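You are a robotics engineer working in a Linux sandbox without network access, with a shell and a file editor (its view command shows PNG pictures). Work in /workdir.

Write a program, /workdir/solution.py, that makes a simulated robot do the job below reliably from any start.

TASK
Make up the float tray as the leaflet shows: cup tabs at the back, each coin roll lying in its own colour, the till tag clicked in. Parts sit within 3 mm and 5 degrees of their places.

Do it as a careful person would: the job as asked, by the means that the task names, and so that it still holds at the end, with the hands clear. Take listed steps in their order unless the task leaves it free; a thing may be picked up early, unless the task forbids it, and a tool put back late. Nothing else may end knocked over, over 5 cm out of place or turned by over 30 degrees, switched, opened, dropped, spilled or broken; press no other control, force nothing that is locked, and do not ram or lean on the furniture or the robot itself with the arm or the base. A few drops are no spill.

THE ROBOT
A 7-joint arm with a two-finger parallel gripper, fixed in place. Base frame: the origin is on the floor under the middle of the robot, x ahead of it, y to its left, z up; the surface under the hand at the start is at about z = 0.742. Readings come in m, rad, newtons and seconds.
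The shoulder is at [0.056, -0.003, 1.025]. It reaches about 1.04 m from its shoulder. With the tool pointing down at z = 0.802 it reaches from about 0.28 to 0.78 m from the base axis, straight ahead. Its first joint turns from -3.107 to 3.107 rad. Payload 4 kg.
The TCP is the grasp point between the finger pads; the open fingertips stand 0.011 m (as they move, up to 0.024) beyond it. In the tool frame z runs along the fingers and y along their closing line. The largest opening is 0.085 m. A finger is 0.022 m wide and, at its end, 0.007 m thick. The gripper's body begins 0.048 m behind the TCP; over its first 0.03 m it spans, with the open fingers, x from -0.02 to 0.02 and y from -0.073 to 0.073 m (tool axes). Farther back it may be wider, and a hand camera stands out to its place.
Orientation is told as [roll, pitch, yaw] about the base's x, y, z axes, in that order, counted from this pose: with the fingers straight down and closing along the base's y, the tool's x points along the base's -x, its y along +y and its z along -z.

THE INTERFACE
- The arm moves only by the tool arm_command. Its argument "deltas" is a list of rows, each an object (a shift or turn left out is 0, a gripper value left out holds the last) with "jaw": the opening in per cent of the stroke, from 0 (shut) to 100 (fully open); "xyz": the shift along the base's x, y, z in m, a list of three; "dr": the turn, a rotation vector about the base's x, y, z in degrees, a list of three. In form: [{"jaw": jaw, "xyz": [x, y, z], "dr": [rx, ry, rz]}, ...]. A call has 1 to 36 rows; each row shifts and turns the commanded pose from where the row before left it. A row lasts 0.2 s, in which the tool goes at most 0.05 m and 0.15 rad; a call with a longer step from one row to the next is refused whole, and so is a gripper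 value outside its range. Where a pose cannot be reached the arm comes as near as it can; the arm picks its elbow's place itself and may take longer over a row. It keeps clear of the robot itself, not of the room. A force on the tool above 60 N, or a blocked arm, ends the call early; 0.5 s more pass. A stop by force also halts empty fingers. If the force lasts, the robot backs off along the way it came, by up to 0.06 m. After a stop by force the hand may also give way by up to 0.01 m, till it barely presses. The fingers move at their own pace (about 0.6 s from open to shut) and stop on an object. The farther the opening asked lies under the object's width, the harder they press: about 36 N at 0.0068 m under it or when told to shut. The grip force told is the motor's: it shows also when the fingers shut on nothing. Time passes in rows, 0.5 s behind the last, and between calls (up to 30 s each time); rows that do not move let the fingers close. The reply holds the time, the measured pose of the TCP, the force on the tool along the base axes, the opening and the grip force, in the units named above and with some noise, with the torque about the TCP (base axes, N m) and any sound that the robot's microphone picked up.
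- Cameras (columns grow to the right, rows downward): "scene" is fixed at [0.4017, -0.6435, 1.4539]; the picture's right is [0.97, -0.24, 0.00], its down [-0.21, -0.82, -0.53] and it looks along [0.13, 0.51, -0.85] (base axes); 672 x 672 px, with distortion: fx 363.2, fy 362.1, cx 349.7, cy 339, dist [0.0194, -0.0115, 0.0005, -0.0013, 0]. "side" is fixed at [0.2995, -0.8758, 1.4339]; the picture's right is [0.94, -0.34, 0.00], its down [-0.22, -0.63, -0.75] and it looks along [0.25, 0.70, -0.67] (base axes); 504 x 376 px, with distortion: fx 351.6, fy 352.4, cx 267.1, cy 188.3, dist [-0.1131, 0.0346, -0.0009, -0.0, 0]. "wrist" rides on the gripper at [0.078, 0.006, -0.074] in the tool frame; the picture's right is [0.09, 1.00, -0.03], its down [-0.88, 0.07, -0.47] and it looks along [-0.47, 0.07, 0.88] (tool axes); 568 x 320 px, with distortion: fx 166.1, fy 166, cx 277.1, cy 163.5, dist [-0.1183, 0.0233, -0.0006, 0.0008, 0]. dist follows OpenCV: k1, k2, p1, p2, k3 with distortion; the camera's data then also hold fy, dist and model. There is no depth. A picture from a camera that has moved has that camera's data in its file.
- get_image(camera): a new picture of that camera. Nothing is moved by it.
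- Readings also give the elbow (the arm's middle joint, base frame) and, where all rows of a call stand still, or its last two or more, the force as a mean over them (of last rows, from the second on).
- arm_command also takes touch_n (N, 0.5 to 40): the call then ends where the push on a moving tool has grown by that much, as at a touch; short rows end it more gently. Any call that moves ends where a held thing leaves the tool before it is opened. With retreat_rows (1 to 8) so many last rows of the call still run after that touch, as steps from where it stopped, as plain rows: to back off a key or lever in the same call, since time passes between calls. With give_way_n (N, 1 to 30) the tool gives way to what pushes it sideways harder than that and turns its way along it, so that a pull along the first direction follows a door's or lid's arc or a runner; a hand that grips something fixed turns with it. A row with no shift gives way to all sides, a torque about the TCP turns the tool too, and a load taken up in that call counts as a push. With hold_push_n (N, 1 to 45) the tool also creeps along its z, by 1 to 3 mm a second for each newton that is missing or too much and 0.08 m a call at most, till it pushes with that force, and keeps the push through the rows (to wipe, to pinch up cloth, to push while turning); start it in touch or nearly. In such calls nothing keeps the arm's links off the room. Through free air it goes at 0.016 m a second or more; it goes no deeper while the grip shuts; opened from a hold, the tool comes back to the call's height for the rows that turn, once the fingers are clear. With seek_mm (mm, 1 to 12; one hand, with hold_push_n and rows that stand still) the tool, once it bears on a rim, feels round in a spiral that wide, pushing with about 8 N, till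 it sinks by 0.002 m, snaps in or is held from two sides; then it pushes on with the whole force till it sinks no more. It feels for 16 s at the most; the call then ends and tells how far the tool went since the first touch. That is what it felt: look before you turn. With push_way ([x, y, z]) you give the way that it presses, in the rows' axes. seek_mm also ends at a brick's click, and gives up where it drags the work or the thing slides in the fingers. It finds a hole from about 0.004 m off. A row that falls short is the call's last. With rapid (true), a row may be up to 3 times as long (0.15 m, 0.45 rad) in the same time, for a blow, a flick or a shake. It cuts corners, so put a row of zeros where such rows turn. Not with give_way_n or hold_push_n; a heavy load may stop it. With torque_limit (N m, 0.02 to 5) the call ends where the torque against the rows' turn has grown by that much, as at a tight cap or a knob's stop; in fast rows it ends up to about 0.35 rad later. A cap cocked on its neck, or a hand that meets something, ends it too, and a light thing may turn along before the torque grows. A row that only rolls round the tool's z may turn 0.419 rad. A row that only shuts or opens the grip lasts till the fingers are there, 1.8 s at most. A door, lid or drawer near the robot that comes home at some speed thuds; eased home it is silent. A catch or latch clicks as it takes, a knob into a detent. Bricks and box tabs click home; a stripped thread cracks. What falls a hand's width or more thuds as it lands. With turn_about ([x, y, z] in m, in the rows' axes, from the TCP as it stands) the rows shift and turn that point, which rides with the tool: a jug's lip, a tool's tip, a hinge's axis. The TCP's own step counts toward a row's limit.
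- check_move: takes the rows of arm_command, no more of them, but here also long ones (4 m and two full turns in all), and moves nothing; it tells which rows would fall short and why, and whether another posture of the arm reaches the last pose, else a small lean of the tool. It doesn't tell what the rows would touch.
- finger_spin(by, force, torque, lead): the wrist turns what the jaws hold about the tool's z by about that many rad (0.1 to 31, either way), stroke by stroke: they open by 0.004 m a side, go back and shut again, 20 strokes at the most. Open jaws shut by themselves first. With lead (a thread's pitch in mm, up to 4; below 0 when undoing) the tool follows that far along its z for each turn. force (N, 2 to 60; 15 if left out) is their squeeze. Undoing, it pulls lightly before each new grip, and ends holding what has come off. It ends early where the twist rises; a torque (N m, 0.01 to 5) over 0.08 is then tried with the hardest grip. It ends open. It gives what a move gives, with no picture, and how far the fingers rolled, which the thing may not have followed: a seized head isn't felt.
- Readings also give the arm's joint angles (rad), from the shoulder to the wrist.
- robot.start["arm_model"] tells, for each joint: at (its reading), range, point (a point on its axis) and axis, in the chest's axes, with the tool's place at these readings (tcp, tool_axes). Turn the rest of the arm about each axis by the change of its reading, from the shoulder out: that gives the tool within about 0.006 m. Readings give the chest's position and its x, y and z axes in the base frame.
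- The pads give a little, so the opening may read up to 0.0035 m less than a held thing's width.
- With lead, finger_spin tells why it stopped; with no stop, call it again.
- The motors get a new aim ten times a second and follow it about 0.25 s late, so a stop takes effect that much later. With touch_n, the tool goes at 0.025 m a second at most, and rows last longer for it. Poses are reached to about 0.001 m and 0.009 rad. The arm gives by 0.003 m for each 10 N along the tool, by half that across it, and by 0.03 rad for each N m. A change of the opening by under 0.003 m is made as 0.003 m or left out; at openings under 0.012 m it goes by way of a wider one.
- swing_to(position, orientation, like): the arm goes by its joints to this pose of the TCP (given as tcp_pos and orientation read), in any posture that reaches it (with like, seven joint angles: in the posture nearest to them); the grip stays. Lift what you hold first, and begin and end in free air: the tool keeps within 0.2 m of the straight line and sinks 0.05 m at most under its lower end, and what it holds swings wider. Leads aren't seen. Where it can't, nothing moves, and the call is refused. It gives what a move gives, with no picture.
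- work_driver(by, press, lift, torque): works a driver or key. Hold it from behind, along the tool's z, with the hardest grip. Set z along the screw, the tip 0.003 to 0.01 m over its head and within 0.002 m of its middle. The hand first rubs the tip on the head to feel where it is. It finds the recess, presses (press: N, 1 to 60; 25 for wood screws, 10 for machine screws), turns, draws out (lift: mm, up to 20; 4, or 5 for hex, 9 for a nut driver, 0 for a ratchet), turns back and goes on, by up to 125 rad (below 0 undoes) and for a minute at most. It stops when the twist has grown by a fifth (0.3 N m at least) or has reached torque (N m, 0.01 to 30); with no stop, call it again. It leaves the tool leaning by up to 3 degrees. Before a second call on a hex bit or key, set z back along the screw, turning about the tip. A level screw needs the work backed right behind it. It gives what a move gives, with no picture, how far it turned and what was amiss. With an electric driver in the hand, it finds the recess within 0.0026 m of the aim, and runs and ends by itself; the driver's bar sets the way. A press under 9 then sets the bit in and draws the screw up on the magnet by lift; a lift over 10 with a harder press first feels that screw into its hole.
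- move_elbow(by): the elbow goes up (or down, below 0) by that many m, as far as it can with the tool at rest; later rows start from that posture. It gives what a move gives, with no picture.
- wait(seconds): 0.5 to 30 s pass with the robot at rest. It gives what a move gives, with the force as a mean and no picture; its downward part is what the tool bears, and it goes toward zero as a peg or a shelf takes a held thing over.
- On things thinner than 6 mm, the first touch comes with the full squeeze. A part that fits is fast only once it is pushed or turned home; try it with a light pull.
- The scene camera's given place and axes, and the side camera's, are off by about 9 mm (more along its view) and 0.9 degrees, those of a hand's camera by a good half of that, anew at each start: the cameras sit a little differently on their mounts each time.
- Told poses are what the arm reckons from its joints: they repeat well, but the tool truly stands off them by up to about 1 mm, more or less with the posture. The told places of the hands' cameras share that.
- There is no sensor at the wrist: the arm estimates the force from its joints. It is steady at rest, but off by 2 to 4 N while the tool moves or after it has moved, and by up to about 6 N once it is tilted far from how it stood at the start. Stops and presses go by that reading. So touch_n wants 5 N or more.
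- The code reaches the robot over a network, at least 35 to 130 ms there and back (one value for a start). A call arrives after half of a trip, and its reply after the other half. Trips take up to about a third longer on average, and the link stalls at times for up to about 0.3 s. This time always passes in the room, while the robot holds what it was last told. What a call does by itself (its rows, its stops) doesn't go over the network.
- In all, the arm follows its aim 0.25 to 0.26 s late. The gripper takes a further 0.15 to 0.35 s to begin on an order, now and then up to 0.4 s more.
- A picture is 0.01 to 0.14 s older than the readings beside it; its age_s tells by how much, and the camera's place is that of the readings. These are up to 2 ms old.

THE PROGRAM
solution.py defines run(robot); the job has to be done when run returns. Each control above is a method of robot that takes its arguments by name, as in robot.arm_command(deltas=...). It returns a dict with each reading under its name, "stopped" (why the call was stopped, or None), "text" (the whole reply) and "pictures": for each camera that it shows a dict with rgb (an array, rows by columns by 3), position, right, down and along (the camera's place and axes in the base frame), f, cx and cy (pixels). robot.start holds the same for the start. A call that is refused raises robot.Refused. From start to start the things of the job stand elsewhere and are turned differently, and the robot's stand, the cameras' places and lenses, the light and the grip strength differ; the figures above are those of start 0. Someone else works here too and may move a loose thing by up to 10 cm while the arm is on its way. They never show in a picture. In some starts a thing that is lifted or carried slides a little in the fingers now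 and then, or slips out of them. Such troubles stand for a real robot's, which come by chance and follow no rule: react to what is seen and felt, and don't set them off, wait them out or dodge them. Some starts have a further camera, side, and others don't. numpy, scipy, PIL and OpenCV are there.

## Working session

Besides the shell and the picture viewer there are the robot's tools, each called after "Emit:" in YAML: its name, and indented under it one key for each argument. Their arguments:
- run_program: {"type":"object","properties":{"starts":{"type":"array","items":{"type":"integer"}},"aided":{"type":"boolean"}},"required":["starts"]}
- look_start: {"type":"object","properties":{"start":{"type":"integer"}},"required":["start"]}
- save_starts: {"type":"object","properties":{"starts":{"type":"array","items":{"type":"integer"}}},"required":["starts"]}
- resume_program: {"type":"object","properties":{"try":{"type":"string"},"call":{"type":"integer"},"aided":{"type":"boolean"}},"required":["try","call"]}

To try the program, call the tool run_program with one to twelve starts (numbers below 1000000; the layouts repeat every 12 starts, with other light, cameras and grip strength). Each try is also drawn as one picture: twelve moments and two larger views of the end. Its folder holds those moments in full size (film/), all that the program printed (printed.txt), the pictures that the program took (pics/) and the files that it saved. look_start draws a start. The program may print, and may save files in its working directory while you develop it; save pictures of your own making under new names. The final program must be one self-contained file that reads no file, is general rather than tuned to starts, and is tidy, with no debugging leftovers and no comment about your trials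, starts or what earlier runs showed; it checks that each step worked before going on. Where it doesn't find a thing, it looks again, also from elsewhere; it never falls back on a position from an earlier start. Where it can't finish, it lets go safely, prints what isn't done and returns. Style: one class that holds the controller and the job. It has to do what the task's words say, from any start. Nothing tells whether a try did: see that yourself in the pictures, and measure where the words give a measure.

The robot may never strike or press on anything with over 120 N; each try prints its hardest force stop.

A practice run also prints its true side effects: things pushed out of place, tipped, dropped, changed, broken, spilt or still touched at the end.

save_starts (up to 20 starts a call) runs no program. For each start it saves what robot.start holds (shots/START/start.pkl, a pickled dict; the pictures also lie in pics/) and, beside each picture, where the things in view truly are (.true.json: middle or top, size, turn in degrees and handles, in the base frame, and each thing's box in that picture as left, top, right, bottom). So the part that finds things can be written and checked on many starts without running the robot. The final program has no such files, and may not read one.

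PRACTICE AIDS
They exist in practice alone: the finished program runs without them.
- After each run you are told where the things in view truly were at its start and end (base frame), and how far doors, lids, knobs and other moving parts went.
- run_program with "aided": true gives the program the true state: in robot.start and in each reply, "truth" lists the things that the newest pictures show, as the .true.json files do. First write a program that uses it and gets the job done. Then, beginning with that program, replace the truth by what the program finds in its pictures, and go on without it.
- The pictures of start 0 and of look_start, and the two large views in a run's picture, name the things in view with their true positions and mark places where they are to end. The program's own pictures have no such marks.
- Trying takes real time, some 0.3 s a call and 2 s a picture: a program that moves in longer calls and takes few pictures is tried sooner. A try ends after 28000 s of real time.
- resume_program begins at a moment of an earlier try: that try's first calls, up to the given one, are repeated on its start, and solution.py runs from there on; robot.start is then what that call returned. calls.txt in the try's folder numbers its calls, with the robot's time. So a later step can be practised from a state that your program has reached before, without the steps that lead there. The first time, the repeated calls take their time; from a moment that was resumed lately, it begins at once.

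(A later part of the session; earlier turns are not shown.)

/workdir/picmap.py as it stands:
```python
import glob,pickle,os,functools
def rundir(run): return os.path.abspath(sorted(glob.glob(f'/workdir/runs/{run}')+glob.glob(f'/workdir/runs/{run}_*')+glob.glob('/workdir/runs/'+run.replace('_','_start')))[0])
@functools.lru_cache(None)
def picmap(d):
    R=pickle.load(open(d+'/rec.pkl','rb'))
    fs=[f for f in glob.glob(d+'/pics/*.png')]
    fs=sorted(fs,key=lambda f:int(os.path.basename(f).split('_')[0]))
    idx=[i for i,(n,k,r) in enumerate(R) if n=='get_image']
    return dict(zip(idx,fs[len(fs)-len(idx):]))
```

```bash
cd /workdir && sed -n 700,950p main.py; cat dev.py; cat mk.sh
```

```text
        for way, other, lean in ((*ways, 0.55), (*ways[::-1], 0.0)):
            view = self.look_down(*apply(way, [-0.05, 0, 0])[:2], 0.20, heading(ways[0]), lean)
            mask = coloured(view, part.colour)
            body = grow(self.silhouette(view, part.solids[:1], way), 1)
            tab = self.silhouette(view, part.solids[1:], way)
            beyond = self.silhouette(view, [part.solids[1] + [0, 0, 14]], way) & ~grow(tab, 1)
            shares = [(mask & area & ~body).sum() / max(1, (area & ~body).sum()) for area in (tab, beyond)]
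            self.debug = shares
            if (tab & ~body & view.clear).any() and (shares[0] < 0.35 or shares[0] - shares[1] > 0.4):
                pose, share = self.refine(part, [first, view], other if shares[0] < 0.35 else way)
                return (pose, [first, view]) if share > 0.45 else None
        return None

    def best_guess(self, part):
        angles = np.radians(np.arange(-90, 90, 6))
        return sorted((self.scan(view, self.pattern(part, view, part.rests[0]), WORK_AREA, 0.003, angles)
                       for view in self.overview), key=lambda found: -found[0])

    def hints(self, part):
        """Likely places of the part in the overview; dividers stand between the bundles."""
        if part.kind != "divider":
            return [pose for score, pose in self.best_guess(part) if score > 0.2]
        bundles = [self.best_guess(each)[0][1] for each in self.parts if each.kind == "bundle"]
        middle = np.median([pose[:3, 3] for pose in bundles], 0)
        beside = [pose @ shift(y=k * 35 * self.unit) for pose in bundles for k in (1, -1)]
        places = []
        for pose in sorted(beside, key=lambda pose: np.linalg.norm(pose[:3, 3] - middle)):
            if all(abs((inverse(other) @ pose)[1, 3]) > 0.02 for other in places + self.emptied):
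                places.append(pose)
        return places

    def find(self, part):
        for again in (False, True):
            if again:
                self.survey()
            for hint in self.hints(part):
                found = self.inspect(part, hint)
                if found:
                    return found
        return None

    # ------------------------------------------------------------ handling parts

    def grasp_of(self, part, pose, side, lean=0.0):
        """The tool's pose on the part; it may lean in the plane of the pads."""
        tips = pose @ shift(*np.multiply(part.pinch, self.unit)) @ shift(z=0.006 * abs(lean) * (part.kind != "roll"))
        return tips @ turn(z=np.pi / 2 * (part.across + side + 1)) @ turn(y=lean) @ shift(z=FINGERTIP) @ DOWN

    def choose_grip(self, part, pose):
        """The tool's pose in the part's frame that suits both the pick and the tray."""
        goal = self.goal_of(part)
        ends = [pose] if part.two_way else [pose, goal]
        side = min((1, -1), key=lambda k: max(wrist_twist(self.grasp_of(part, end, k)) for end in ends))
        for lean in np.arange(0, 0.6, 0.02):
            for grasp in (self.grasp_of(part, pose, side, k * lean) for k in (1, -1)):
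                if within_reach(shift(z=0.035) @ grasp):
                    return inverse(pose) @ grasp
        return None

    def holds(self, part):
        width, thick = self.reply["gripper_width"], part.thick * self.unit
        return thick - 0.004 < width < thick + 0.003 and width > 0.0008

    def pick(self, part, pose, views):
        """Takes the part and notes its pose in the tool's frame; tells whether it is held."""
        grip = self.choose_grip(part, pose)
        if grip is None:
            return False
        rise = (part.size[2] - part.pinch[2]) * self.unit + 0.012
        in_tray = np.linalg.norm((pose - self.goal_of(part))[:3, 3]) < 0.02
        opening = max(0.013, part.thick * self.unit + (0.005 if in_tray else 0.009 if part.kind == "roll" else 0.013))
        if not self.travel(shift(z=rise) @ pose @ grip, opening=opening):
            return False
        view = self.look()
        if self.refine(part, [view], pose, (3, 2))[1] < 0.3:
            return False
        pose = self.refine(part, views + [view], pose, (3, 2))[0]
        self.settle(shift(z=rise - 0.006) @ pose @ grip)
        self.go(pose @ grip, step=0.003, touch_n=7)
        if (self.tool - pose @ grip)[2, 3] < 0.003:
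            self.jaws(0)
            if self.holds(part):
                held = inverse(self.tool) @ pose
                slip = inverse(grip) @ inverse(held)
                part.held = shift(y=slip[1, 3]) @ turn(*rotvec(slip) * [1, 0, 1]) @ held
                part.done, self.carrying = False, part
                return True
            self.jaws(opening)
        self.go(shift(z=rise) @ self.aim, step=0.01)
        return False

    def measure_divider(self, part):
        """Finds the far end of the held divider against the dark tray."""
        part.held = part.held @ turn(z=np.pi * (part.held[0, 0] < 0))
        over = self.aim
        along = np.arange(20, 150, 0.25)
        for back in (0.055, 0.10, 0.015):
            self.go(over @ shift(x=-back))
            view = self.look()
            to_camera = inverse(view.camera) @ view.tool @ part.held @ zoom(self.unit)
            lines = np.array([[[x, y, part.size[2]] for x in along] for y in (-0.7, 0, 0.7, -8, 8)])
            light = sample(np.where(self.lens.sharp, view.val, 1), project(self.lens, apply(to_camera, lines)))
            edge, flanks = light[:3].mean(0), light[3:].min(0)
            ends = np.flatnonzero((edge < (np.percentile(edge, 85) + np.percentile(flanks, 20)) / 2))
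            if len(ends) and ends[0] > 16 and flanks[ends[0] - 16] < 0.55:
                part.held = part.held @ shift(x=(along[ends[0]] - part.size[0] / 2) * self.unit)
                break
        self.debug = part.held
        return view

    def check_hold(self, part, view):
        """Corrects the part's pose in the hand by this view."""
        pivot = inverse(part.held) @ shift(z=FINGERTIP - 0.006)
        sight = self.part_sight(part, view, view.tool @ part.held, pivot)
        spread = [0.003, 0.0005, 0.002, 0.004, 0.04, 0.004] if part.colour else [0.0005, 0.0005, 1e-4, 1e-4, 1e-3, 0.004]
        x, share, hits = align([sight], spread, [8, 5, 3, 2])
        if share > 0.4 and hits > 15:
            part.held = part.held @ pivot @ nudge(x * [1, 0, 1, 1, 1, 1]) @ inverse(pivot)

    def placing_pose(self, part):
        goal = self.goal_of(part)
        ways = [goal, goal @ turn(z=np.pi)] if part.two_way else [goal]
        pose = min((way @ inverse(part.held) for way in ways), key=wrist_twist)
        if part.kind == "roll":
            # only the thin tips of the fingers fit between a roll and its cup
            tips = apply(pose, [[-0.011, 0, FINGERTIP], [0.011, 0, FINGERTIP]])[:, 2].min()
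            pose = shift(z=self.table + CUP_RIM * self.unit - 0.004 - tips) @ pose
        return pose

    def press_home(self):
        """Presses down, harder each time, till the click is heard."""
        rest = [{"xyz": [0, 0, 0]}] * 8
        for force in (12, 25, 42):
            self.note(self.robot.arm_command(deltas=rest, hold_push_n=force, push_way=[0, 0, -1]))
            if self.clicked:
                break
        self.note(self.robot.arm_command(deltas=rest, hold_push_n=2, push_way=[0, 0, -1]))

    def lower_in(self, part, rise, aside):
        """Lowers the part by feel, taking up the arm's error on the last stretch; returns how far it fell short."""
        pose = aside @ self.placing_pose(part)
        self.settle(shift(z=rise) @ pose)
        if self.go(shift(z=0.007) @ pose, step=0.003, touch_n=7):
            if part.kind == "roll":
                view = self.look()
                self.debug = (inverse(part.held) @ inverse(view.tool) @ self.between_bands(part, view, view.tool @ part.held))[0, 3]
                part.held = inverse(view.tool) @ self.between_bands(part, view, view.tool @ part.held)
                pose = aside @ self.placing_pose(part)
            if part.colour:
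                self.aim = self.tool.copy()
            self.go(shift(z=0 if part.colour else -0.002) @ pose, step=0.002, touch_n=7)
        return (self.tool - pose)[2, 3]

    def place(self, part):
        """Carries the held part to the tray and sets it in."""
        hang = part.pinch[2] * self.unit + FINGERTIP
        rise = {"divider": 46, "bundle": 74, "cup": 54, "roll": 36, "tag": 24}[part.kind] * self.unit
        self.go(shift(z=0.03) @ self.aim, step=0.008)
        if self.holds(part):
            self.travel(at_height(self.placing_pose(part), self.table + hang + 0.10), hang + 0.10)
        for dx, dy in [(0, 0), (0, 0), (1.5, 0), (-1.5, 0), (0, 1.5), (0, -1.5)]:
            if not self.holds(part):
                self.carrying = None
                self.look()
                return False
            if part.kind == "divider":
                self.go(shift(z=rise + 0.01) @ self.placing_pose(part))
            view = self.measure_divider(part) if part.kind == "divider" else self.look()
            if part.kind != "roll":
                self.check_hold(part, view)
            if self.tray_shift(view) is None:
                self.refind_tray()
                self.travel(at_height(self.placing_pose(part), self.table + hang + 0.10), hang + 0.10)
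            self.clicked = False
            short = self.lower_in(part, rise, shift(*self.tray[:3, :2] @ [dx * MM, dy * MM]))
            if short < (0.012 if part.kind == "tag" else 0.006):
                break
            self.go(shift(z=rise + 0.02 - short) @ self.aim, step=0.01)
        if part.kind == "tag":
            self.press_home()
        self.jaws(max(0.013, self.reply["gripper_width"] + (0.0014 if part.kind == "roll" else 0.003)))
        self.carrying = None
        self.go(shift(z=0.03) @ self.aim, step=0.006)
        return True

    def see_seat(self, part):
        """Looks down on the part's place in the tray; returns its pose there and the view, or None."""
        goal = self.goal_of(part)
        view = self.look_down(*apply(goal, [0.05 if part.kind == "tag" else 0.01, 0, 0])[:2], 0.2, heading(goal))
        self.follow_tray(view)
        pose, share = self.refine(part, [view], self.goal_of(part), (8, 5, 3, 2))
        if part.kind == "roll":
            pose = self.between_bands(part, view, pose)
        self.debug = (inverse(self.goal_of(part)) @ pose, share)
        return (pose, [view]) if share > 0.33 else None

    def centre_roll(self, part, pose):
        """Rolls a roll to the middle of its cup under the shut fingertips."""
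        goal = self.goal_of(part)
        x, y, _ = (inverse(goal) @ pose)[:3, 3]
        top = part.thick * self.unit + FINGERTIP
        start = goal @ shift(x, 1.5 * y, top) @ turn(z=np.pi) @ DOWN
        self.travel(shift(z=0.035) @ start, opening=0)
        self.settle(shift(z=0.012) @ start)
        self.go(shift(z=-0.003) @ start, step=0.001, touch_n=5)
        self.go(shift(*goal[:3, :2] @ [-x, -2 * y]) @ self.aim, step=0.001, hold_push_n=5)
        self.aim = self.tool.copy()
        self.go(shift(z=0.012) @ self.aim, step=0.002)

    def fit(self, part):
        found = None
        for _ in range(5):
            found = found or self.find(part)
            if found is None:
                return False
            source = found[0]
            found = self.pick(part, *found) and self.place(part) and self.see_seat(part)
            if not found:
                continue
            if part.kind == "divider":
                self.emptied.append(source)
            for _ in range(3):
                if found and np.linalg.norm((found[0] - self.goal_of(part))[:2, 3]) < 0.0018:
                    return True
                if found and part.kind == "roll":
                    self.centre_roll(part, found[0])
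                    found = self.see_seat(part)
            if part.kind in ("roll", "tag", "divider"):
                return True
        return False

    def run(self):
        self.take_posture()
        if not (self.calibrate() or self.calibrate()):
            print("Not done: the float tray was not found.")
            return
        kind = None
        for part in self.parts:
            if part.kind != kind and part.kind in ("divider", "cup", "roll"):
                self.survey()
            kind = part.kind
            part.done = self.fit(part)
        missing = [part.name for part in self.parts if not part.done]
        print("Not done: " + ", ".join(missing) if missing else "The float tray is made up.")


def run(robot):
    FloatTrayJob(robot).run()


# ======== DEV WRAPPER ========
import pickle as _pk, time as _tm, traceback as _tb
_LOG = []; _REC = []; _ST = dict(depth=0, pic=0, call=0, t=0, ov={}, views={})
def _f(a):
    if isinstance(a, np.ndarray) and a.shape == (4, 4):
        b = a @ DOWN if a[2, 2] < -0.3 else a
        e = Rotation.from_matrix(b[:3, :3]).as_euler('xyz', degrees=True)
        return '<%.1f %.1f %.1f|%.1f %.1f %.1f>' % (*a[:3, 3] * 1000, *e)
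    if isinstance(a, np.ndarray): return np.array2string(a, precision=4, suppress_small=True, max_line_width=300) if a.size < 16 else 'arr'
    if isinstance(a, Record): return getattr(a, 'name', None) or ('v%s' % a.n if hasattr(a, 'n') else 'v%s' % getattr(a.view, 'n', '?') if hasattr(a, 'view') else '{' + ' '.join(k + '=' + _f(v) for k, v in vars(a).items()) + '}')
    if isinstance(a, (list, tuple)): return '[' + ' '.join(map(_f, a[:8])) + ']'
    if isinstance(a, (float, np.floating)): return '%.4g' % a
    return str(a)
def _log(s): _LOG.append('%4d %6.1f ' % (_ST['call'], _ST['t']) + ' ' * _ST['depth'] + s)
class _Robot:
    def __init__(s, r): s._r = r; s.start = r.start; s.Refused = r.Refused; _REC.append(('start', {}, r.start))
    def __getattr__(s, name):
        def call(**kw):
            rep = getattr(s._r, name)(**kw); _ST['call'] += 1; _ST['t'] = rep.get('t', _ST['t'])
            _REC.append((name, kw, {**rep, 'pictures': {c: {k: v for k, v in p.items() if k != 'rgb'} for c, p in rep['pictures'].items()}}))
            g = {k: v for k, v in kw.items() if k != 'deltas'}
            known = ('t', 'tcp_pos', 'orientation', 'contact_force', 'wrist_torque', 'gripper_width', 'grip_force', 'joint angles', 'elbow', 'chest position', 'chest axes', "joints allow a turn about the tool's z of", 'taken')
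            extra = [l for l in rep['text'].split('\n') if l.split(':')[0] not in known]
            if name != 'get_image' and (g or extra or rep['stopped'] or len(kw.get('deltas', [])) == 1):
                _log('* %s %s p=%s F=%s w=%s g=%s %s' % (name[:5], _f(list(g.values())), rep.get('tcp_pos'), rep.get('contact_force'), rep.get('gripper_width'), rep.get('grip_force'), ('!! ' + ' / '.join(extra)) if extra else ''))
            return rep
        return call
def _wrap(cls, name):
    fn = getattr(cls, name)
    def w(self, *a, **k):
        _ST['depth'] += 1
        try: r = fn(self, *a, **k)
        finally: _ST['depth'] -= 1
        if name in ('look', 'look_fixed'):
            if r is not None: r.n = _ST['call']
            return r
        d = self.__dict__.pop('debug', None)
        _log('%s(%s) -> %s %s' % (name, ' '.join(map(_f, a)), _f(r), '' if d is None else 'DBG ' + _f(d)))
        if name in ('fit', 'calibrate', 'pick'): _ST['views'][_ST['call']] = _pk.dumps({k: v for k, v in vars(self).items() if k in ('told_mount', 'mount_error', 'table', 'table_colour', 'unit', 'tray', 'emptied')} | dict(done=[p.name for p in self.parts if p.done or (name == 'fit' and r and p is a[0])]))
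        if name == 'calibrate': _log('CAL tray %s unit %.4f mount %s f %.0f' % (_f(self.tray), self.unit * 1000, _f(self.mount_error), self.lens.f[0]))
        return r
    setattr(cls, name, w)
_QUIET = '__init__ note go settle travel jaws hand_mask look_down sight silhouette scan goal_of pattern part_sight grasp_of holds placing_pose run choose_grip hints'.split()
for _n, _v in list(vars(FloatTrayJob).items()):
    if callable(_v) and _n not in _QUIET + globals().get('_MORE', []): _wrap(FloatTrayJob, _n)
_align = align
def align(sights, spread, reaches):
    r = _align(sights, spread, reaches)
    _log('  align %s x=%s share=%.2f n=%d' % (_f(sights), np.array2string(r[0] * 1000, precision=1, suppress_small=True, max_line_width=300), r[1], r[2]))
    for s in sights:
        if hasattr(s.view, 'n'):
            _ST['ov'].setdefault(s.view.n, {})[(len(s.solids), len(s.solids[0]), round(float(np.ptp(s.solids[0][:, 0]))))] = (outline(s.view.lens, s.solids, s.place(r[0]), 5)[1], find_edges(s, s.place(r[0]), 2)[1])
    return r
def run(robot):
    rb = _Robot(robot)
    if '_STATE' in globals():
        st = rb.wait(seconds=0.5); rb.start = {**st, 'pictures': rb.get_image(camera='wrist')['pictures']}
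    job = FloatTrayJob(rb); _ST['job'] = job
    if '_STATE' in globals():
        st = _pk.loads(_STATE); done = st.pop('done'); vars(job).update(st)
        for p in job.parts: p.done = p.name in done
    try: globals().get('_experiment', FloatTrayJob.run)(job)
    except Exception: _log(_tb.format_exc()); print(_tb.format_exc()[-600:])
    _log('cpu %.0f' % _tm.process_time())
    open('log.txt', 'w').write('\n'.join(_LOG) + '\n')
    _pk.dump(_ST['ov'], open('ov.pkl', 'wb')); _pk.dump(_ST['views'], open('state.pkl', 'wb'))
    if type(robot).__name__ != 'Replay': _pk.dump(_REC, open('rec.pkl', 'wb'))
cat main.py dev.py $@ > solution.py && python3 -c "import solution"
```

```bash
cd /workdir && python3 tab.py 010_7 010_9 010_6
```

```text
== 010_7
divider1   SURVEY23 end-1.8 H38[-.1 .9 .0 p-0 s.28] T.67/150 sh.4 T.67/141 S46[.0 -.1 y.2 s.90]
divider2   LOST58 end1.5 H74[-.2 -.2 -.0 p0 s.35] T.61/122 sh11.1 end1.5 H80[-.2 -.2 -.0 p0 s.47] T.57/115 sh1.3 end1.6 H86[-.2 -.2 -.0 p0 s.39] T.60/120 sh1.7 end1.6 H93[-.2 -.2 -.0 p0 s.41] T.64/128 sh1.5 end1.6 H101[-.2 -.2 -.0 p0 s.41] T.65/130 sh1.4 end1.4 H108[-.1 -.2 -.0 p-0 s.43] T.58/116 sh1.9 T.62/126 S115[.0 .1 y-.1 s.67]
divider3   ?117 ?119 ?123 SURVEY131 ?133 ?135 ?137
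tealbundl  H150[1.4 .3 1.4 p3 s.50] T.37/66 sh2.6 T.67/138 S157[-.6 .1 y.2 s.51]
brownbund  H170[1.4 .1 1.2 p-14 s.63] T.38/65 sh31.9 H174[-.2 -.0 .7 p-2 s.75] T.36/62 sh31.8 H179[.2 -.1 .7 p1 s.77] T.38/64 sh64.1 H184[-.1 -.1 .3 p-6 s.71] T.41/70 sh54.8 H189[-.3 -.0 .2 p9 s.71] T.39/67 sh54.2 H194[-.1 -.1 .5 p5 s.78] T.39/66 sh53.7 T.60/120 S201[-1.1 -1.2 y2.6 s.00] ?207 ?213 ?219 ?225 SURVEY233 ?239 ?245 ?251 ?257
violetbun  H270[-.4 -.4 1.3 p4 s.73] T.34/51 sh2.5 H275[.2 .1 .7 p21 s.69] T.38/58 sh13.2 H280[.1 .1 .4 p-6 s.76] T.35/53 sh1.7 H285[-.0 .1 -.2 p13 s.71] T.36/55 sh9.7 H290[-.1 .1 -.0 p-12 s.70] T.40/61 sh5.7 T.48/98 S298[-4.8 -6.7 y.7 s.15] ?300 ?302 ?306 ?310 SURVEY318 ?322 ?328 ?332 ?336
pinkbundl  H349[.3 .2 .2 p4 s.62] T.42/59 sh72.2 H353[-.2 -.0 .0 p0 s.70] T.42/59 sh72.1 H357[.0 .1 .1 p1 s.73] T.40/57 sh72.3 H362[.1 .0 .3 p12 s.58] T.35/49 sh71.9 H367[-.0 -.0 .2 p-11 s.90] T.29/42 T.58/90 REFIND369 sh72.0 H375[.2 -.0 .3 p17 s.71] T.35/49 sh72.1 T.44/84 S383[.1 2.6 y-2.1 s.22] ?385 ?387 SURVEY395 ?399 ?403
purplecup  SURVEY411 H426[-1.1 .0 .7 p-10 s.68] T.57/58 sh14.3 LOST431 ?434 ?436 ?438 SURVEY446 ?448 ?452 ?454 ?458
redcup     H473[-1.5 -.1 -.4 p1 s.55] T.68/77 sh.4 T.42/77 S482[.3 1.3 y-.1 s.70]
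yellowcup  H497[.5 .2 -.0 p-2 s.55] T.43/62 sh.5 T.44/78 S506[-.9 .1 y.0 s.64]
greencup   H521[.4 -.2 3.5 p-3 s.49] T.64/58 sh-.1 T.60/107 S530[-.7 .2 y-.0 s.76]
bluecup    H545[-.4 -.1 3.3 p3 s.54] T.67/56 sh.4 T.52/85 S554[-.3 -.4 y.0 s.64]
orangecup  H570[.1 -.2 .2 p-23 s.82] T.49/35 sh.5 T.32/55 S578[-.4 1.4 y.1 s.78]
purplerol  SURVEY586 ?588 ?592 T.53/58 sh-1.3 T.43/52 S614[1.3 1.1 y-1.8 s.70]
redroll    T.52/75 sh.4 T.43/51 S635[.8 .6 y1.1 s.70]
yellowrol  T.53/71 sh-.9 T.36/45 S656[.1 1.0 y-.2 s.72]
greenroll  T.36/41 sh-.3 T.50/60 S677[-.7 -.3 y-.5 s.61]
blueroll   T.41/53 sh.3 T.46/66 S699[.6 .2 y-.7 s.64]
orangerol  T.29/41 T.51/47 REFIND714 sh.1 T.39/61 S725[.6 -.8 y.6 s.58]
tilltag    ?731 ?733 ?739 H752[-.5 .1 -.0 p-0 s.97] T.51/64 sh1.1  snap T.41/57 S763[.9 -2.1 y.7 s.50]
== 010_9
divider1   SURVEY23 end-2.1 H38[-.1 .1 -.0 p0 s.76] T.58/93 sh.4 T.80/210 S46[.0 -.8 y.1 s.80]
divider2   end2.2 H60[-.2 .0 -.0 p0 s.75] T.73/100 sh.1 T.74/159 S68[-.0 -.6 y-.2 s.81]
divider3   end17.8 H87[.0 -.1 -.0 p0 s.66] T.81/99 sh43.2 end17.8 H93[.0 .0 -.0 p0 s.75] T.80/108 sh41.2 end17.8 H100[.0 .1 -.0 p0 s.80] T.72/97 sh4.3 end17.8 H107[.0 .1 -.0 p0 s.79] T.78/104 sh38.7 end17.8 H114[.0 .1 -.0 p0 s.79] T.74/100 sh36.7 end17.8 H121[.0 .1 -.0 p0 s.74] T.73/101 sh36.1 T.71/144 S129[.0 -1.3 y.4 s.66]
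tealbundl  H142[-.2 .6 .3 p15 s.60] T.53/120 sh.6 T.70/177 S151[-.0 1.4 y.4 s.49]
brownbund  H163[-.4 .4 .5 p1 s.72] T.61/134 sh2.9 T.68/152 S170[.5 -.2 y-.3 s.59]
violetbun  ?176 ?182 ?188 H202[-.3 .2 -.0 p4 s.69] T.64/126 sh1.8 T.70/138 S209[-.2 .5 y.3 s.61]
pinkbundl  H222[-.0 .4 1.2 p16 s.58] T.48/64 sh13.1 H226[.1 .4 1.3 p-4 s.67] T.43/57 sh.9 T.65/111 S233[-.1 1.2 y.7 s.50]
purplecup  SURVEY241 H256[.4 -.1 .2 p-12 s.68] T.84/93 sh.2 T.73/135 S265[-.7 -.2 y-.1 s.74]
redcup     REACH268 H279[-1.0 .0 .8 p-0 s.62] T.73/106 sh-.4 T.57/80 S287[.2 .7 y-.4 s.61]
yellowcup  H301[-.3 .1 1.4 p-3 s.70] T.47/49 sh2.3 T.53/76 S309[-.4 .9 y-.7 s.43]
greencup   H323[-.0 .2 .1 p-10 s.67] T.77/51 sh.2 T.77/115 S332[-.1 .4 y-.2 s.70]
bluecup     thud / stop LOST346 H362[-.6 .0 .5 p-3 s.75] T.85/60 sh.6 T.79/67 S370[.7 .6 y.2 s.79]
orangecup  H385[.2 .0 .8 p-2 s.74] T.68/43 sh.0 T.59/44 S394[-.1 .6 y.3 s.67]
purplerol  SURVEY402 ?404 ?406 SURVEY414 T.68/74 sh.6 T.79/84 S437[-.4 .5 y1.7 s.90]
redroll    ?439 T.75/83 sh.1 T.52/32 S462[-.3 5.3 y2.5 s.76] NUDGE469 T.57/36 S472[.7 1.5 y1.1 s.79]
yellowrol  T.73/79 sh-.1 T.66/57 S494[-2.0 .2 y.1 s.76] NUDGE500 T.58/48 S503[-.3 -.9 y-1.0 s.70]
greenroll  ?505 ?507 ?513 SURVEY521 T.84/71 sh1.1 T.75/81 S542[2.2 4.6 y1.2 s.44] NUDGE548 T.80/86 S551[-.2 -2.1 y.9 s.61] NUDGE558 T.77/64 S561[-.3 -.9 y.2 s.69]
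blueroll   T.67/30 sh-.2 T.68/41 S584[-.3 -1.0 y.4 s.62]
orangerol  T.58/33 sh.5 T.85/47 S605[-2.1 1.2 y1.2 s.78] NUDGE611 T.90/47 S614[.3 .7 y.7 s.70]
tilltag    ?618 H631[.3 -.1 .0 p0 s.69] T.77/43  snap / stop sh.0 T.62/39 S641[-1.2 -1.6 y-.4 s.44]
== 010_6
divider1   SURVEY25 end2.2 H40[-.3 .1 -.0 p0 s.66] T.59/119 sh.4 T.70/171 S49[.0 -.3 y.3 s.88]
divider2   end1.0 H64[-.2 .1 -.0 p0 s.60] T.53/94 sh.5 T.65/163 S73[-.0 .0 y.2 s.85]
divider3   end.5 H88[-.3 .2 -.0 p0 s.69] T.55/88 sh.1 T.74/173 S96[-.0 .1 y.1 s.88]
tealbundl  H109[.8 .5 .6 p7 s.66] T.53/111 sh-.4 T.71/172 S116[-.4 -.1 y.3 s.47]
brownbund  H127[-.2 .8 .0 p10 s.64] T.58/118 sh.7 T.73/171 S135[.2 .1 y.2 s.58]
violetbun  H147[.1 .7 .6 p12 s.66] T.73/127 sh-.2 T.63/147 S154[-.6 1.1 y.2 s.51]
pinkbundl  H166[.5 .7 1.5 p6 s.61] T.72/96 sh-.4 T.70/144 S173[-.4 .1 y-.0 s.56]
purplecup  SURVEY181 PICKFAIL188 PICKFAIL195 PICKFAIL201 PICKFAIL207 PICKFAIL213
redcup     H228[-.4 .3 -.2 p-4 s.76] T.63/86 sh.1 T.62/106 S237[-.3 .2 y-.2 s.74]
yellowcup  H252[.2 .2 .2 p-5 s.73] T.37/36 sh.5 T.77/128 S261[1.3 .4 y.2 s.66]
greencup   H276[-.1 .2 .1 p-3 s.63] T.83/63 sh.6 T.77/116 S284[-.2 -.3 y-.2 s.77]
bluecup    H298[.1 .3 .0 p-10 s.68] T.80/66 sh-.1 T.79/95 S307[.4 -.6 y-.0 s.76]
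orangecup  H322[.2 .3 -.2 p-4 s.62] T.84/46 sh.3 T.66/75 S330[-.8 .5 y-.2 s.69]
purplerol  SURVEY338 ?344 T.74/70 sh-.5 T.70/62 S366[-.0 -.4 y1.5 s.83]
redroll    T.47/57 sh-.1 T.80/75 S388[-.4 -.0 y.2 s.74]
yellowrol  T.70/78 sh.4 T.77/82 S411[1.1 -1.3 y-.6 s.65]
greenroll  T.84/62 sh-1.0 T.83/81 S433[-.3 -.2 y.8 s.57]
blueroll   T.89/71 sh-.3 T.84/83 S455[.5 -5.0 y.8 s.54] NUDGE461 T.86/87 S464[.4 -.1 y.6 s.74]
orangerol  T.83/71 sh-.4 T.84/83 S485[.3 1.1 y.9 s.63]
tilltag    ?487 ?489 H504[.9 .0 .0 p0 s.08] T.80/102 sh16.0 H508[.8 .1 .0 p0 s.11] T.85/102 sh14.5 H512[.8 .1 .0 p0 s.14] T.82/75 sh18.2 H517[.9 .1 .0 p0 s.11] T.81/88 sh13.9 H521[1.0 .0 .0 p0 s.16] T.82/97 sh14.7 H525[1.0 .1 .0 p0 s.19] T.82/93 sh16.1  snap T.74/59 S537[.1 -.9 y-1.3 s.46]
```

```bash
cd /workdir && awk '$1>=46 && $1<=118' runs/010_start7/log.txt | grep -v "align" | cut -c1-220 | head -90; ls runs/010_start7 runs/010_start7/film
```

```text
  46   83.8    tray_shift(v46) -> [-0.0002  0.0005  0.     -0.      0.      0.0011] 
  46   83.8   follow_tray(v46) -> True 
  46   83.8   refine(divider 1 [v46] <541.4 -118.8 739.3|0.0 0.0 -7.5> [8 5 3 2]) -> [<541.4 -118.9 739.3|0.0 0.0 -7.2> 0.9] 
  46   83.8  see_seat(divider 1) -> [<541.4 -118.9 739.3|0.0 0.0 -7.2> [v46]] DBG [<0.0 -0.1 0.0|0.0 0.0 0.2> 0.9]
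  46   83.8 fit(divider 1) -> True 
  46   83.8   best_guess(teal bundle) -> [[0.8902 <525.0 -396.0 734.5|0.0 0.0 -18.0>] [0.8653 <528.0 -396.0 734.5|0.0 0.0 -18.0>] [0.04435 <606.0 270.0 734.5|0.0 0.0 12.0>] [0.04347 <579.0 306.0 734.5|0.0 0.0 36.0>]] 
  46   83.8   best_guess(brown bundle) -> [[0.836 <576.0 -261.0 734.5|0.0 0.0 -18.0>] [0.8319 <573.0 -264.0 734.5|0.0 0.0 -18.0>] [0.5276 <729.0 186.0 734.5|0.0 0.0 -90.0>] [0.4836 <687.0 210.0 734.5|0.0 0.0 -90.0>]] 
  46   83.8   best_guess(violet bundle) -> [[0.8188 <501.0 -459.0 734.5|0.0 0.0 -18.0>] [0.7235 <504.0 -462.0 734.5|0.0 0.0 -18.0>] [0.6566 <702.0 312.0 734.5|0.0 0.0 -12.0>] [0.5537 <666.0 333.0 734.5|0.0 0.0 -12.0>]] 
  46   83.8   best_guess(pink bundle) -> [[0.8772 <549.0 -330.0 734.5|0.0 0.0 -18.0>] [0.8502 <552.0 -327.0 734.5|0.0 0.0 -18.0>] [0.1465 <768.0 -141.0 734.5|0.0 0.0 24.0>] [0.05496 <714.0 291.0 734.5|0.0 0.0 -54.0>]] 
  48   88.7    refine(divider 2 [v48] <515.4 -429.3 742.6|0.0 0.0 -20.0>) -> [<515.5 -429.3 742.6|0.0 -0.0 -19.9> 0.8028] DBG 1.334
  48   88.7   inspect(divider 2 <511.9 -425.3 734.5|0.0 0.0 -18.0>) -> [<515.5 -429.3 742.6|0.0 -0.0 -19.9> [v48]] 
  48   88.7  find(divider 2) -> [<515.5 -429.3 742.6|0.0 -0.0 -19.9> [v48]] 
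  51   92.7   refine(divider 2 [v51] <515.5 -429.3 742.6|0.0 -0.0 -19.9> [3 2]) -> [<515.1 -430.3 742.6|0.0 -0.0 -19.4> 0.6027] 
  51   92.7   refine(divider 2 [v48 v51] <515.5 -429.3 742.6|0.0 -0.0 -19.9> [3 2]) -> [<515.4 -429.3 742.5|0.0 0.0 -20.3> 0.5571] 
  53   96.1   * arm_c [7] p=[0.5152, -0.4291, 0.8031] F=[-0.1, -0.6, 0.9] w=0.016 g=0.1 
  54   97.3   * arm_c [] p=[0.5152, -0.4291, 0.8031] F=[0.0, -0.8, 0.9] w=0.0029 g=62.6 !! mean force: [-0.02, -0.59, 0.84]
  54   97.3  pick(divider 2 <515.5 -429.3 742.6|0.0 -0.0 -19.9> [v48]) -> True 
  57  102.9   * arm_c [] p=[0.5374, -0.1515, 0.8947] F=[0.2, -0.9, -1.4] w=0.0 g=54.0 !! stopped in row 10: the held thing left the tool; the commanded pose is now the measured one
  58  102.9  place(divider 2) -> False 
  58  102.9   best_guess(teal bundle) -> [[0.8902 <525.0 -396.0 734.5|0.0 0.0 -18.0>] [0.8653 <528.0 -396.0 734.5|0.0 0.0 -18.0>] [0.04435 <606.0 270.0 734.5|0.0 0.0 12.0>] [0.04347 <579.0 306.0 734.5|0.0 0.0 36.0>]] 
  58  102.9   best_guess(brown bundle) -> [[0.836 <576.0 -261.0 734.5|0.0 0.0 -18.0>] [0.8319 <573.0 -264.0 734.5|0.0 0.0 -18.0>] [0.5276 <729.0 186.0 734.5|0.0 0.0 -90.0>] [0.4836 <687.0 210.0 734.5|0.0 0.0 -90.0>]] 
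  58  102.9   best_guess(violet bundle) -> [[0.8188 <501.0 -459.0 734.5|0.0 0.0 -18.0>] [0.7235 <504.0 -462.0 734.5|0.0 0.0 -18.0>] [0.6566 <702.0 312.0 734.5|0.0 0.0 -12.0>] [0.5537 <666.0 333.0 734.5|0.0 0.0 -12.0>]] 
  58  102.9   best_guess(pink bundle) -> [[0.8772 <549.0 -330.0 734.5|0.0 0.0 -18.0>] [0.8502 <552.0 -327.0 734.5|0.0 0.0 -18.0>] [0.1465 <768.0 -141.0 734.5|0.0 0.0 24.0>] [0.05496 <714.0 291.0 734.5|0.0 0.0 -54.0>]] 
  62  110.5    refine(divider 2 [v62] <560.9 -295.3 742.6|0.0 0.0 -18.0>) -> [<561.0 -295.3 742.6|-0.0 0.0 -19.5> 0.7067] DBG 1.433
  62  110.5   inspect(divider 2 <511.9 -425.3 734.5|0.0 0.0 -18.0>) -> [<561.0 -295.3 742.6|-0.0 0.0 -19.5> [v62]] 
  62  110.5  find(divider 2) -> [<561.0 -295.3 742.6|-0.0 0.0 -19.5> [v62]] 
  65  114.6   refine(divider 2 [v65] <561.0 -295.3 742.6|-0.0 0.0 -19.5> [3 2]) -> [<560.7 -296.1 742.6|0.0 -0.0 -19.7> 0.6761] 
  65  114.6   refine(divider 2 [v62 v65] <561.0 -295.3 742.6|-0.0 0.0 -19.5> [3 2]) -> [<560.9 -295.4 742.5|-0.0 0.0 -20.0> 0.5102] 
  67  118.0   * arm_c [7] p=[0.5605, -0.2958, 0.8019] F=[-1.0, -0.3, -0.2] w=0.0163 g=0.0 
  68  119.4   * arm_c [] p=[0.5607, -0.2957, 0.8029] F=[-0.6, -0.2, -1.1] w=0.0029 g=63.1 !! mean force: [-0.9, -0.25, -1.03]
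  68  119.4  pick(divider 2 <561.0 -295.3 742.6|-0.0 0.0 -19.5> [v62]) -> True 
  74  128.1   measure_divider(divider 2) -> v74 DBG <1.5 0.0 60.4|0.0 -0.2 180.0>
  74  128.1   check_hold(divider 2 v74) -> None 
  74  128.1   tray_shift(v74) -> [-0.0001  0.0004  0.      0.      0.      0.0002] 
  76  133.7    * arm_c [7] p=[0.5366, -0.1475, 0.8108] F=[0.4, 0.5, 1.5] w=0.0029 g=62.4 !! stopped in row 14: the force on the tool changed by as much as was asked; the commanded pose now lies on the row's line, as far 
  76  133.7   lower_in(divider 2 0.04657 <0.0 0.0 0.0|0.0 0.0 0.0>) -> 0.01111 
  80  138.8   measure_divider(divider 2) -> v80 DBG <1.5 0.0 60.4|0.0 -0.2 180.0>
  80  138.8   check_hold(divider 2 v80) -> None 
  80  138.8   tray_shift(v80) -> [-0.0002  0.0006  0.      0.      0.     -0.0003] 
  82  144.6    * arm_c [7] p=[0.5367, -0.1474, 0.81] F=[0.6, -0.1, 1.6] w=0.0029 g=62.4 !! stopped in row 14: the force on the tool changed by as much as was asked; the commanded pose now lies on the row's line, as far a
  82  144.6   lower_in(divider 2 0.04657 <0.0 0.0 0.0|0.0 0.0 0.0>) -> 0.01031 
  86  149.8   measure_divider(divider 2) -> v86 DBG <1.6 0.0 60.4|0.0 -0.2 -180.0>
  86  149.8   check_hold(divider 2 v86) -> None 
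  86  149.8   tray_shift(v86) -> [-0.      0.0003  0.      0.      0.     -0.0004] 
  89  156.9    * arm_c [7] p=[0.5373, -0.1478, 0.8104] F=[-1.4, -0.1, 0.9] w=0.0029 g=62.3 !! stopped in row 14: the force on the tool changed by as much as was asked; the commanded pose now lies on the row's line, as fa
  89  156.9   lower_in(divider 2 0.04657 <1.5 -0.2 -0.0|0.0 0.0 0.0>) -> 0.01071 
  93  162.1   measure_divider(divider 2) -> v93 DBG <1.6 0.0 60.4|0.0 -0.2 -180.0>
  93  162.1   check_hold(divider 2 v93) -> None 
  93  162.1   tray_shift(v93) -> [-0.0001  0.0003  0.      0.      0.      0.0011] 
  96  169.1    * arm_c [7] p=[0.5354, -0.1469, 0.8103] F=[0.3, -0.1, 6.0] w=0.0029 g=62.3 
  97  170.3    * arm_c [7] p=[0.5354, -0.1469, 0.8102] F=[0.5, -0.8, 0.4] w=0.0029 g=62.9 !! stopped in row 3: the force on the tool changed by as much as was asked; the commanded pose now lies on the row's line, as far 
  97  170.3   lower_in(divider 2 0.04657 <-1.5 0.2 0.0|0.0 0.0 0.0>) -> 0.01051 
 101  175.4   measure_divider(divider 2) -> v101 DBG <1.6 0.0 60.4|0.0 -0.2 -180.0>
 101  175.4   check_hold(divider 2 v101) -> None 
 101  175.4   tray_shift(v101) -> [0.     0.0001 0.     0.     0.     0.0007] 
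 104  182.7    * arm_c [7] p=[0.536, -0.147, 0.8101] F=[0.1, -2.1, 1.1] w=0.0029 g=62.4 !! stopped in row 14: the force on the tool changed by as much as was asked; the commanded pose now lies on the row's line, as far a
 104  182.7   lower_in(divider 2 0.04657 <0.2 1.5 0.0|0.0 0.0 0.0>) -> 0.01041 
 108  187.8   measure_divider(divider 2) -> v108 DBG <1.4 0.0 60.4|0.0 -0.2 -179.9>
 108  187.8   check_hold(divider 2 v108) -> None 
 108  187.8   tray_shift(v108) -> [ 0.      0.0002  0.      0.      0.     -0.0004] 
 110  193.6    * arm_c [7] p=[0.5373, -0.1479, 0.8106] F=[-0.4, 0.6, 0.7] w=0.0029 g=62.7 !! stopped in row 14: the force on the tool changed by as much as was asked; the commanded pose now lies on the row's line, as far
 110  193.6   lower_in(divider 2 0.04657 <-0.2 -1.5 -0.0|0.0 0.0 0.0>) -> 0.01091 
 112  196.3   * arm_c [] p=[0.5365, -0.1488, 0.8666] F=[1.1, 0.0, -1.9] w=0.0127 g=0.0 !! mean force: [1.02, 0.04, -2.16]
 113  198.1  place(divider 2) -> True 
 115  200.1    tray_shift(v115) -> [ 0.      0.0004  0.     -0.     -0.      0.0007] 
 115  200.1   follow_tray(v115) -> True 
 115  200.1   refine(divider 2 [v115] <537.6 -147.8 739.3|0.0 0.0 -7.5> [8 5 3 2]) -> [<537.6 -147.7 739.3|0.0 0.0 -7.6> 0.6727] 
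 115  200.1  see_seat(divider 2) -> [<537.6 -147.7 739.3|0.0 0.0 -7.6> [v115]] DBG [<0.0 0.1 0.0|-0.0 -0.0 -0.1> 0.6727]
 115  200.1 fit(divider 2) -> True 
 115  200.1   best_guess(teal bundle) -> [[0.8902 <525.0 -396.0 734.5|0.0 0.0 -18.0>] [0.8653 <528.0 -396.0 734.5|0.0 0.0 -18.0>] [0.04435 <606.0 270.0 734.5|0.0 0.0 12.0>] [0.04347 <579.0 306.0 734.5|0.0 0.0 36.0>]] 
 115  200.1   best_guess(brown bundle) -> [[0.836 <576.0 -261.0 734.5|0.0 0.0 -18.0>] [0.8319 <573.0 -264.0 734.5|0.0 0.0 -18.0>] [0.5276 <729.0 186.0 734.5|0.0 0.0 -90.0>] [0.4836 <687.0 210.0 734.5|0.0 0.0 -90.0>]] 
 115  200.1   best_guess(violet bundle) -> [[0.8188 <501.0 -459.0 734.5|0.0 0.0 -18.0>] [0.7235 <504.0 -462.0 734.5|0.0 0.0 -18.0>] [0.6566 <702.0 312.0 734.5|0.0 0.0 -12.0>] [0.5537 <666.0 333.0 734.5|0.0 0.0 -12.0>]] 
 115  200.1   best_guess(pink bundle) -> [[0.8772 <549.0 -330.0 734.5|0.0 0.0 -18.0>] [0.8502 <552.0 -327.0 734.5|0.0 0.0 -18.0>] [0.1465 <768.0 -141.0 734.5|0.0 0.0 24.0>] [0.05496 <714.0 291.0 734.5|0.0 0.0 -54.0>]] 
 117  204.8   inspect(divider 3 <511.9 -425.3 734.5|0.0 0.0 -18.0>) -> None DBG 0.4889
runs/010_start7:
calls.txt
film
film.png
log.txt
ov.pkl
pics
printed.txt
rec.pkl
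solution.py
state.pkl

runs/010_start7/film:
00_0s.png
01_44s.png
02_94s.png
03_136s.png
04_194s.png
05_306s.png
06_425s.png
07_656s.png
08_770s.png
09_904s.png
10_1117s.png
11_1272s.png
```

```bash
cd /workdir && cat mo.py; RAW=1 python3 mo.py 3 1 010_7:48,51,58,60,63,74,80,115,117
```

```text
# mo.py cols scale run:n,n,n run:n ... ; env CROP, RAW
import sys,cv2,numpy as np,pickle,os
from picmap import *
cols,sc=int(sys.argv[1]),float(sys.argv[2]); ims=[]
if os.path.exists('v/m.png'): os.remove('v/m.png')
for a in sys.argv[3:]:
  run,ns=a.split(':'); d=rundir(run)
  f=os.environ.get('OV',d+'/ov.pkl');O=pickle.load(open(f,'rb')) if os.path.exists(f) and not os.environ.get('RAW') else {}
  for n in ns.split(','):
    n=min(picmap(d),key=lambda k:abs(k-int(n)+.1))
    im=cv2.resize(cv2.imread(picmap(d)[n]),None,fx=sc,fy=sc,interpolation=cv2.INTER_CUBIC)
    im=(255*(im/255.)**0.8).astype(np.uint8)
    for a,b in O.get(n,{}).values():
        for p in np.clip(a,-999,999): cv2.circle(im,tuple(np.round(((p+.5)*sc-.5)*4).astype(int).tolist()),3,(0,255,255),-1,cv2.LINE_AA,2)
    if os.environ.get('CROP'):
        x0,y0,x1,y1=[int(int(k)*sc) for k in os.environ['CROP'].split(',')];im=np.ascontiguousarray(im[y0:y1,x0:x1])
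    if ims and im.shape!=ims[0].shape: im=cv2.resize(im,ims[0].shape[1::-1])
    cv2.putText(im,f'{run}:{n}',(5,16),0,0.5,(0,0,255),2); ims.append(im)
while len(ims)%cols: ims.append(ims[0]*0)
cv2.imwrite('v/m.png',np.vstack([np.hstack(ims[i:i+cols]) for i in range(0,len(ims),cols)]))
```

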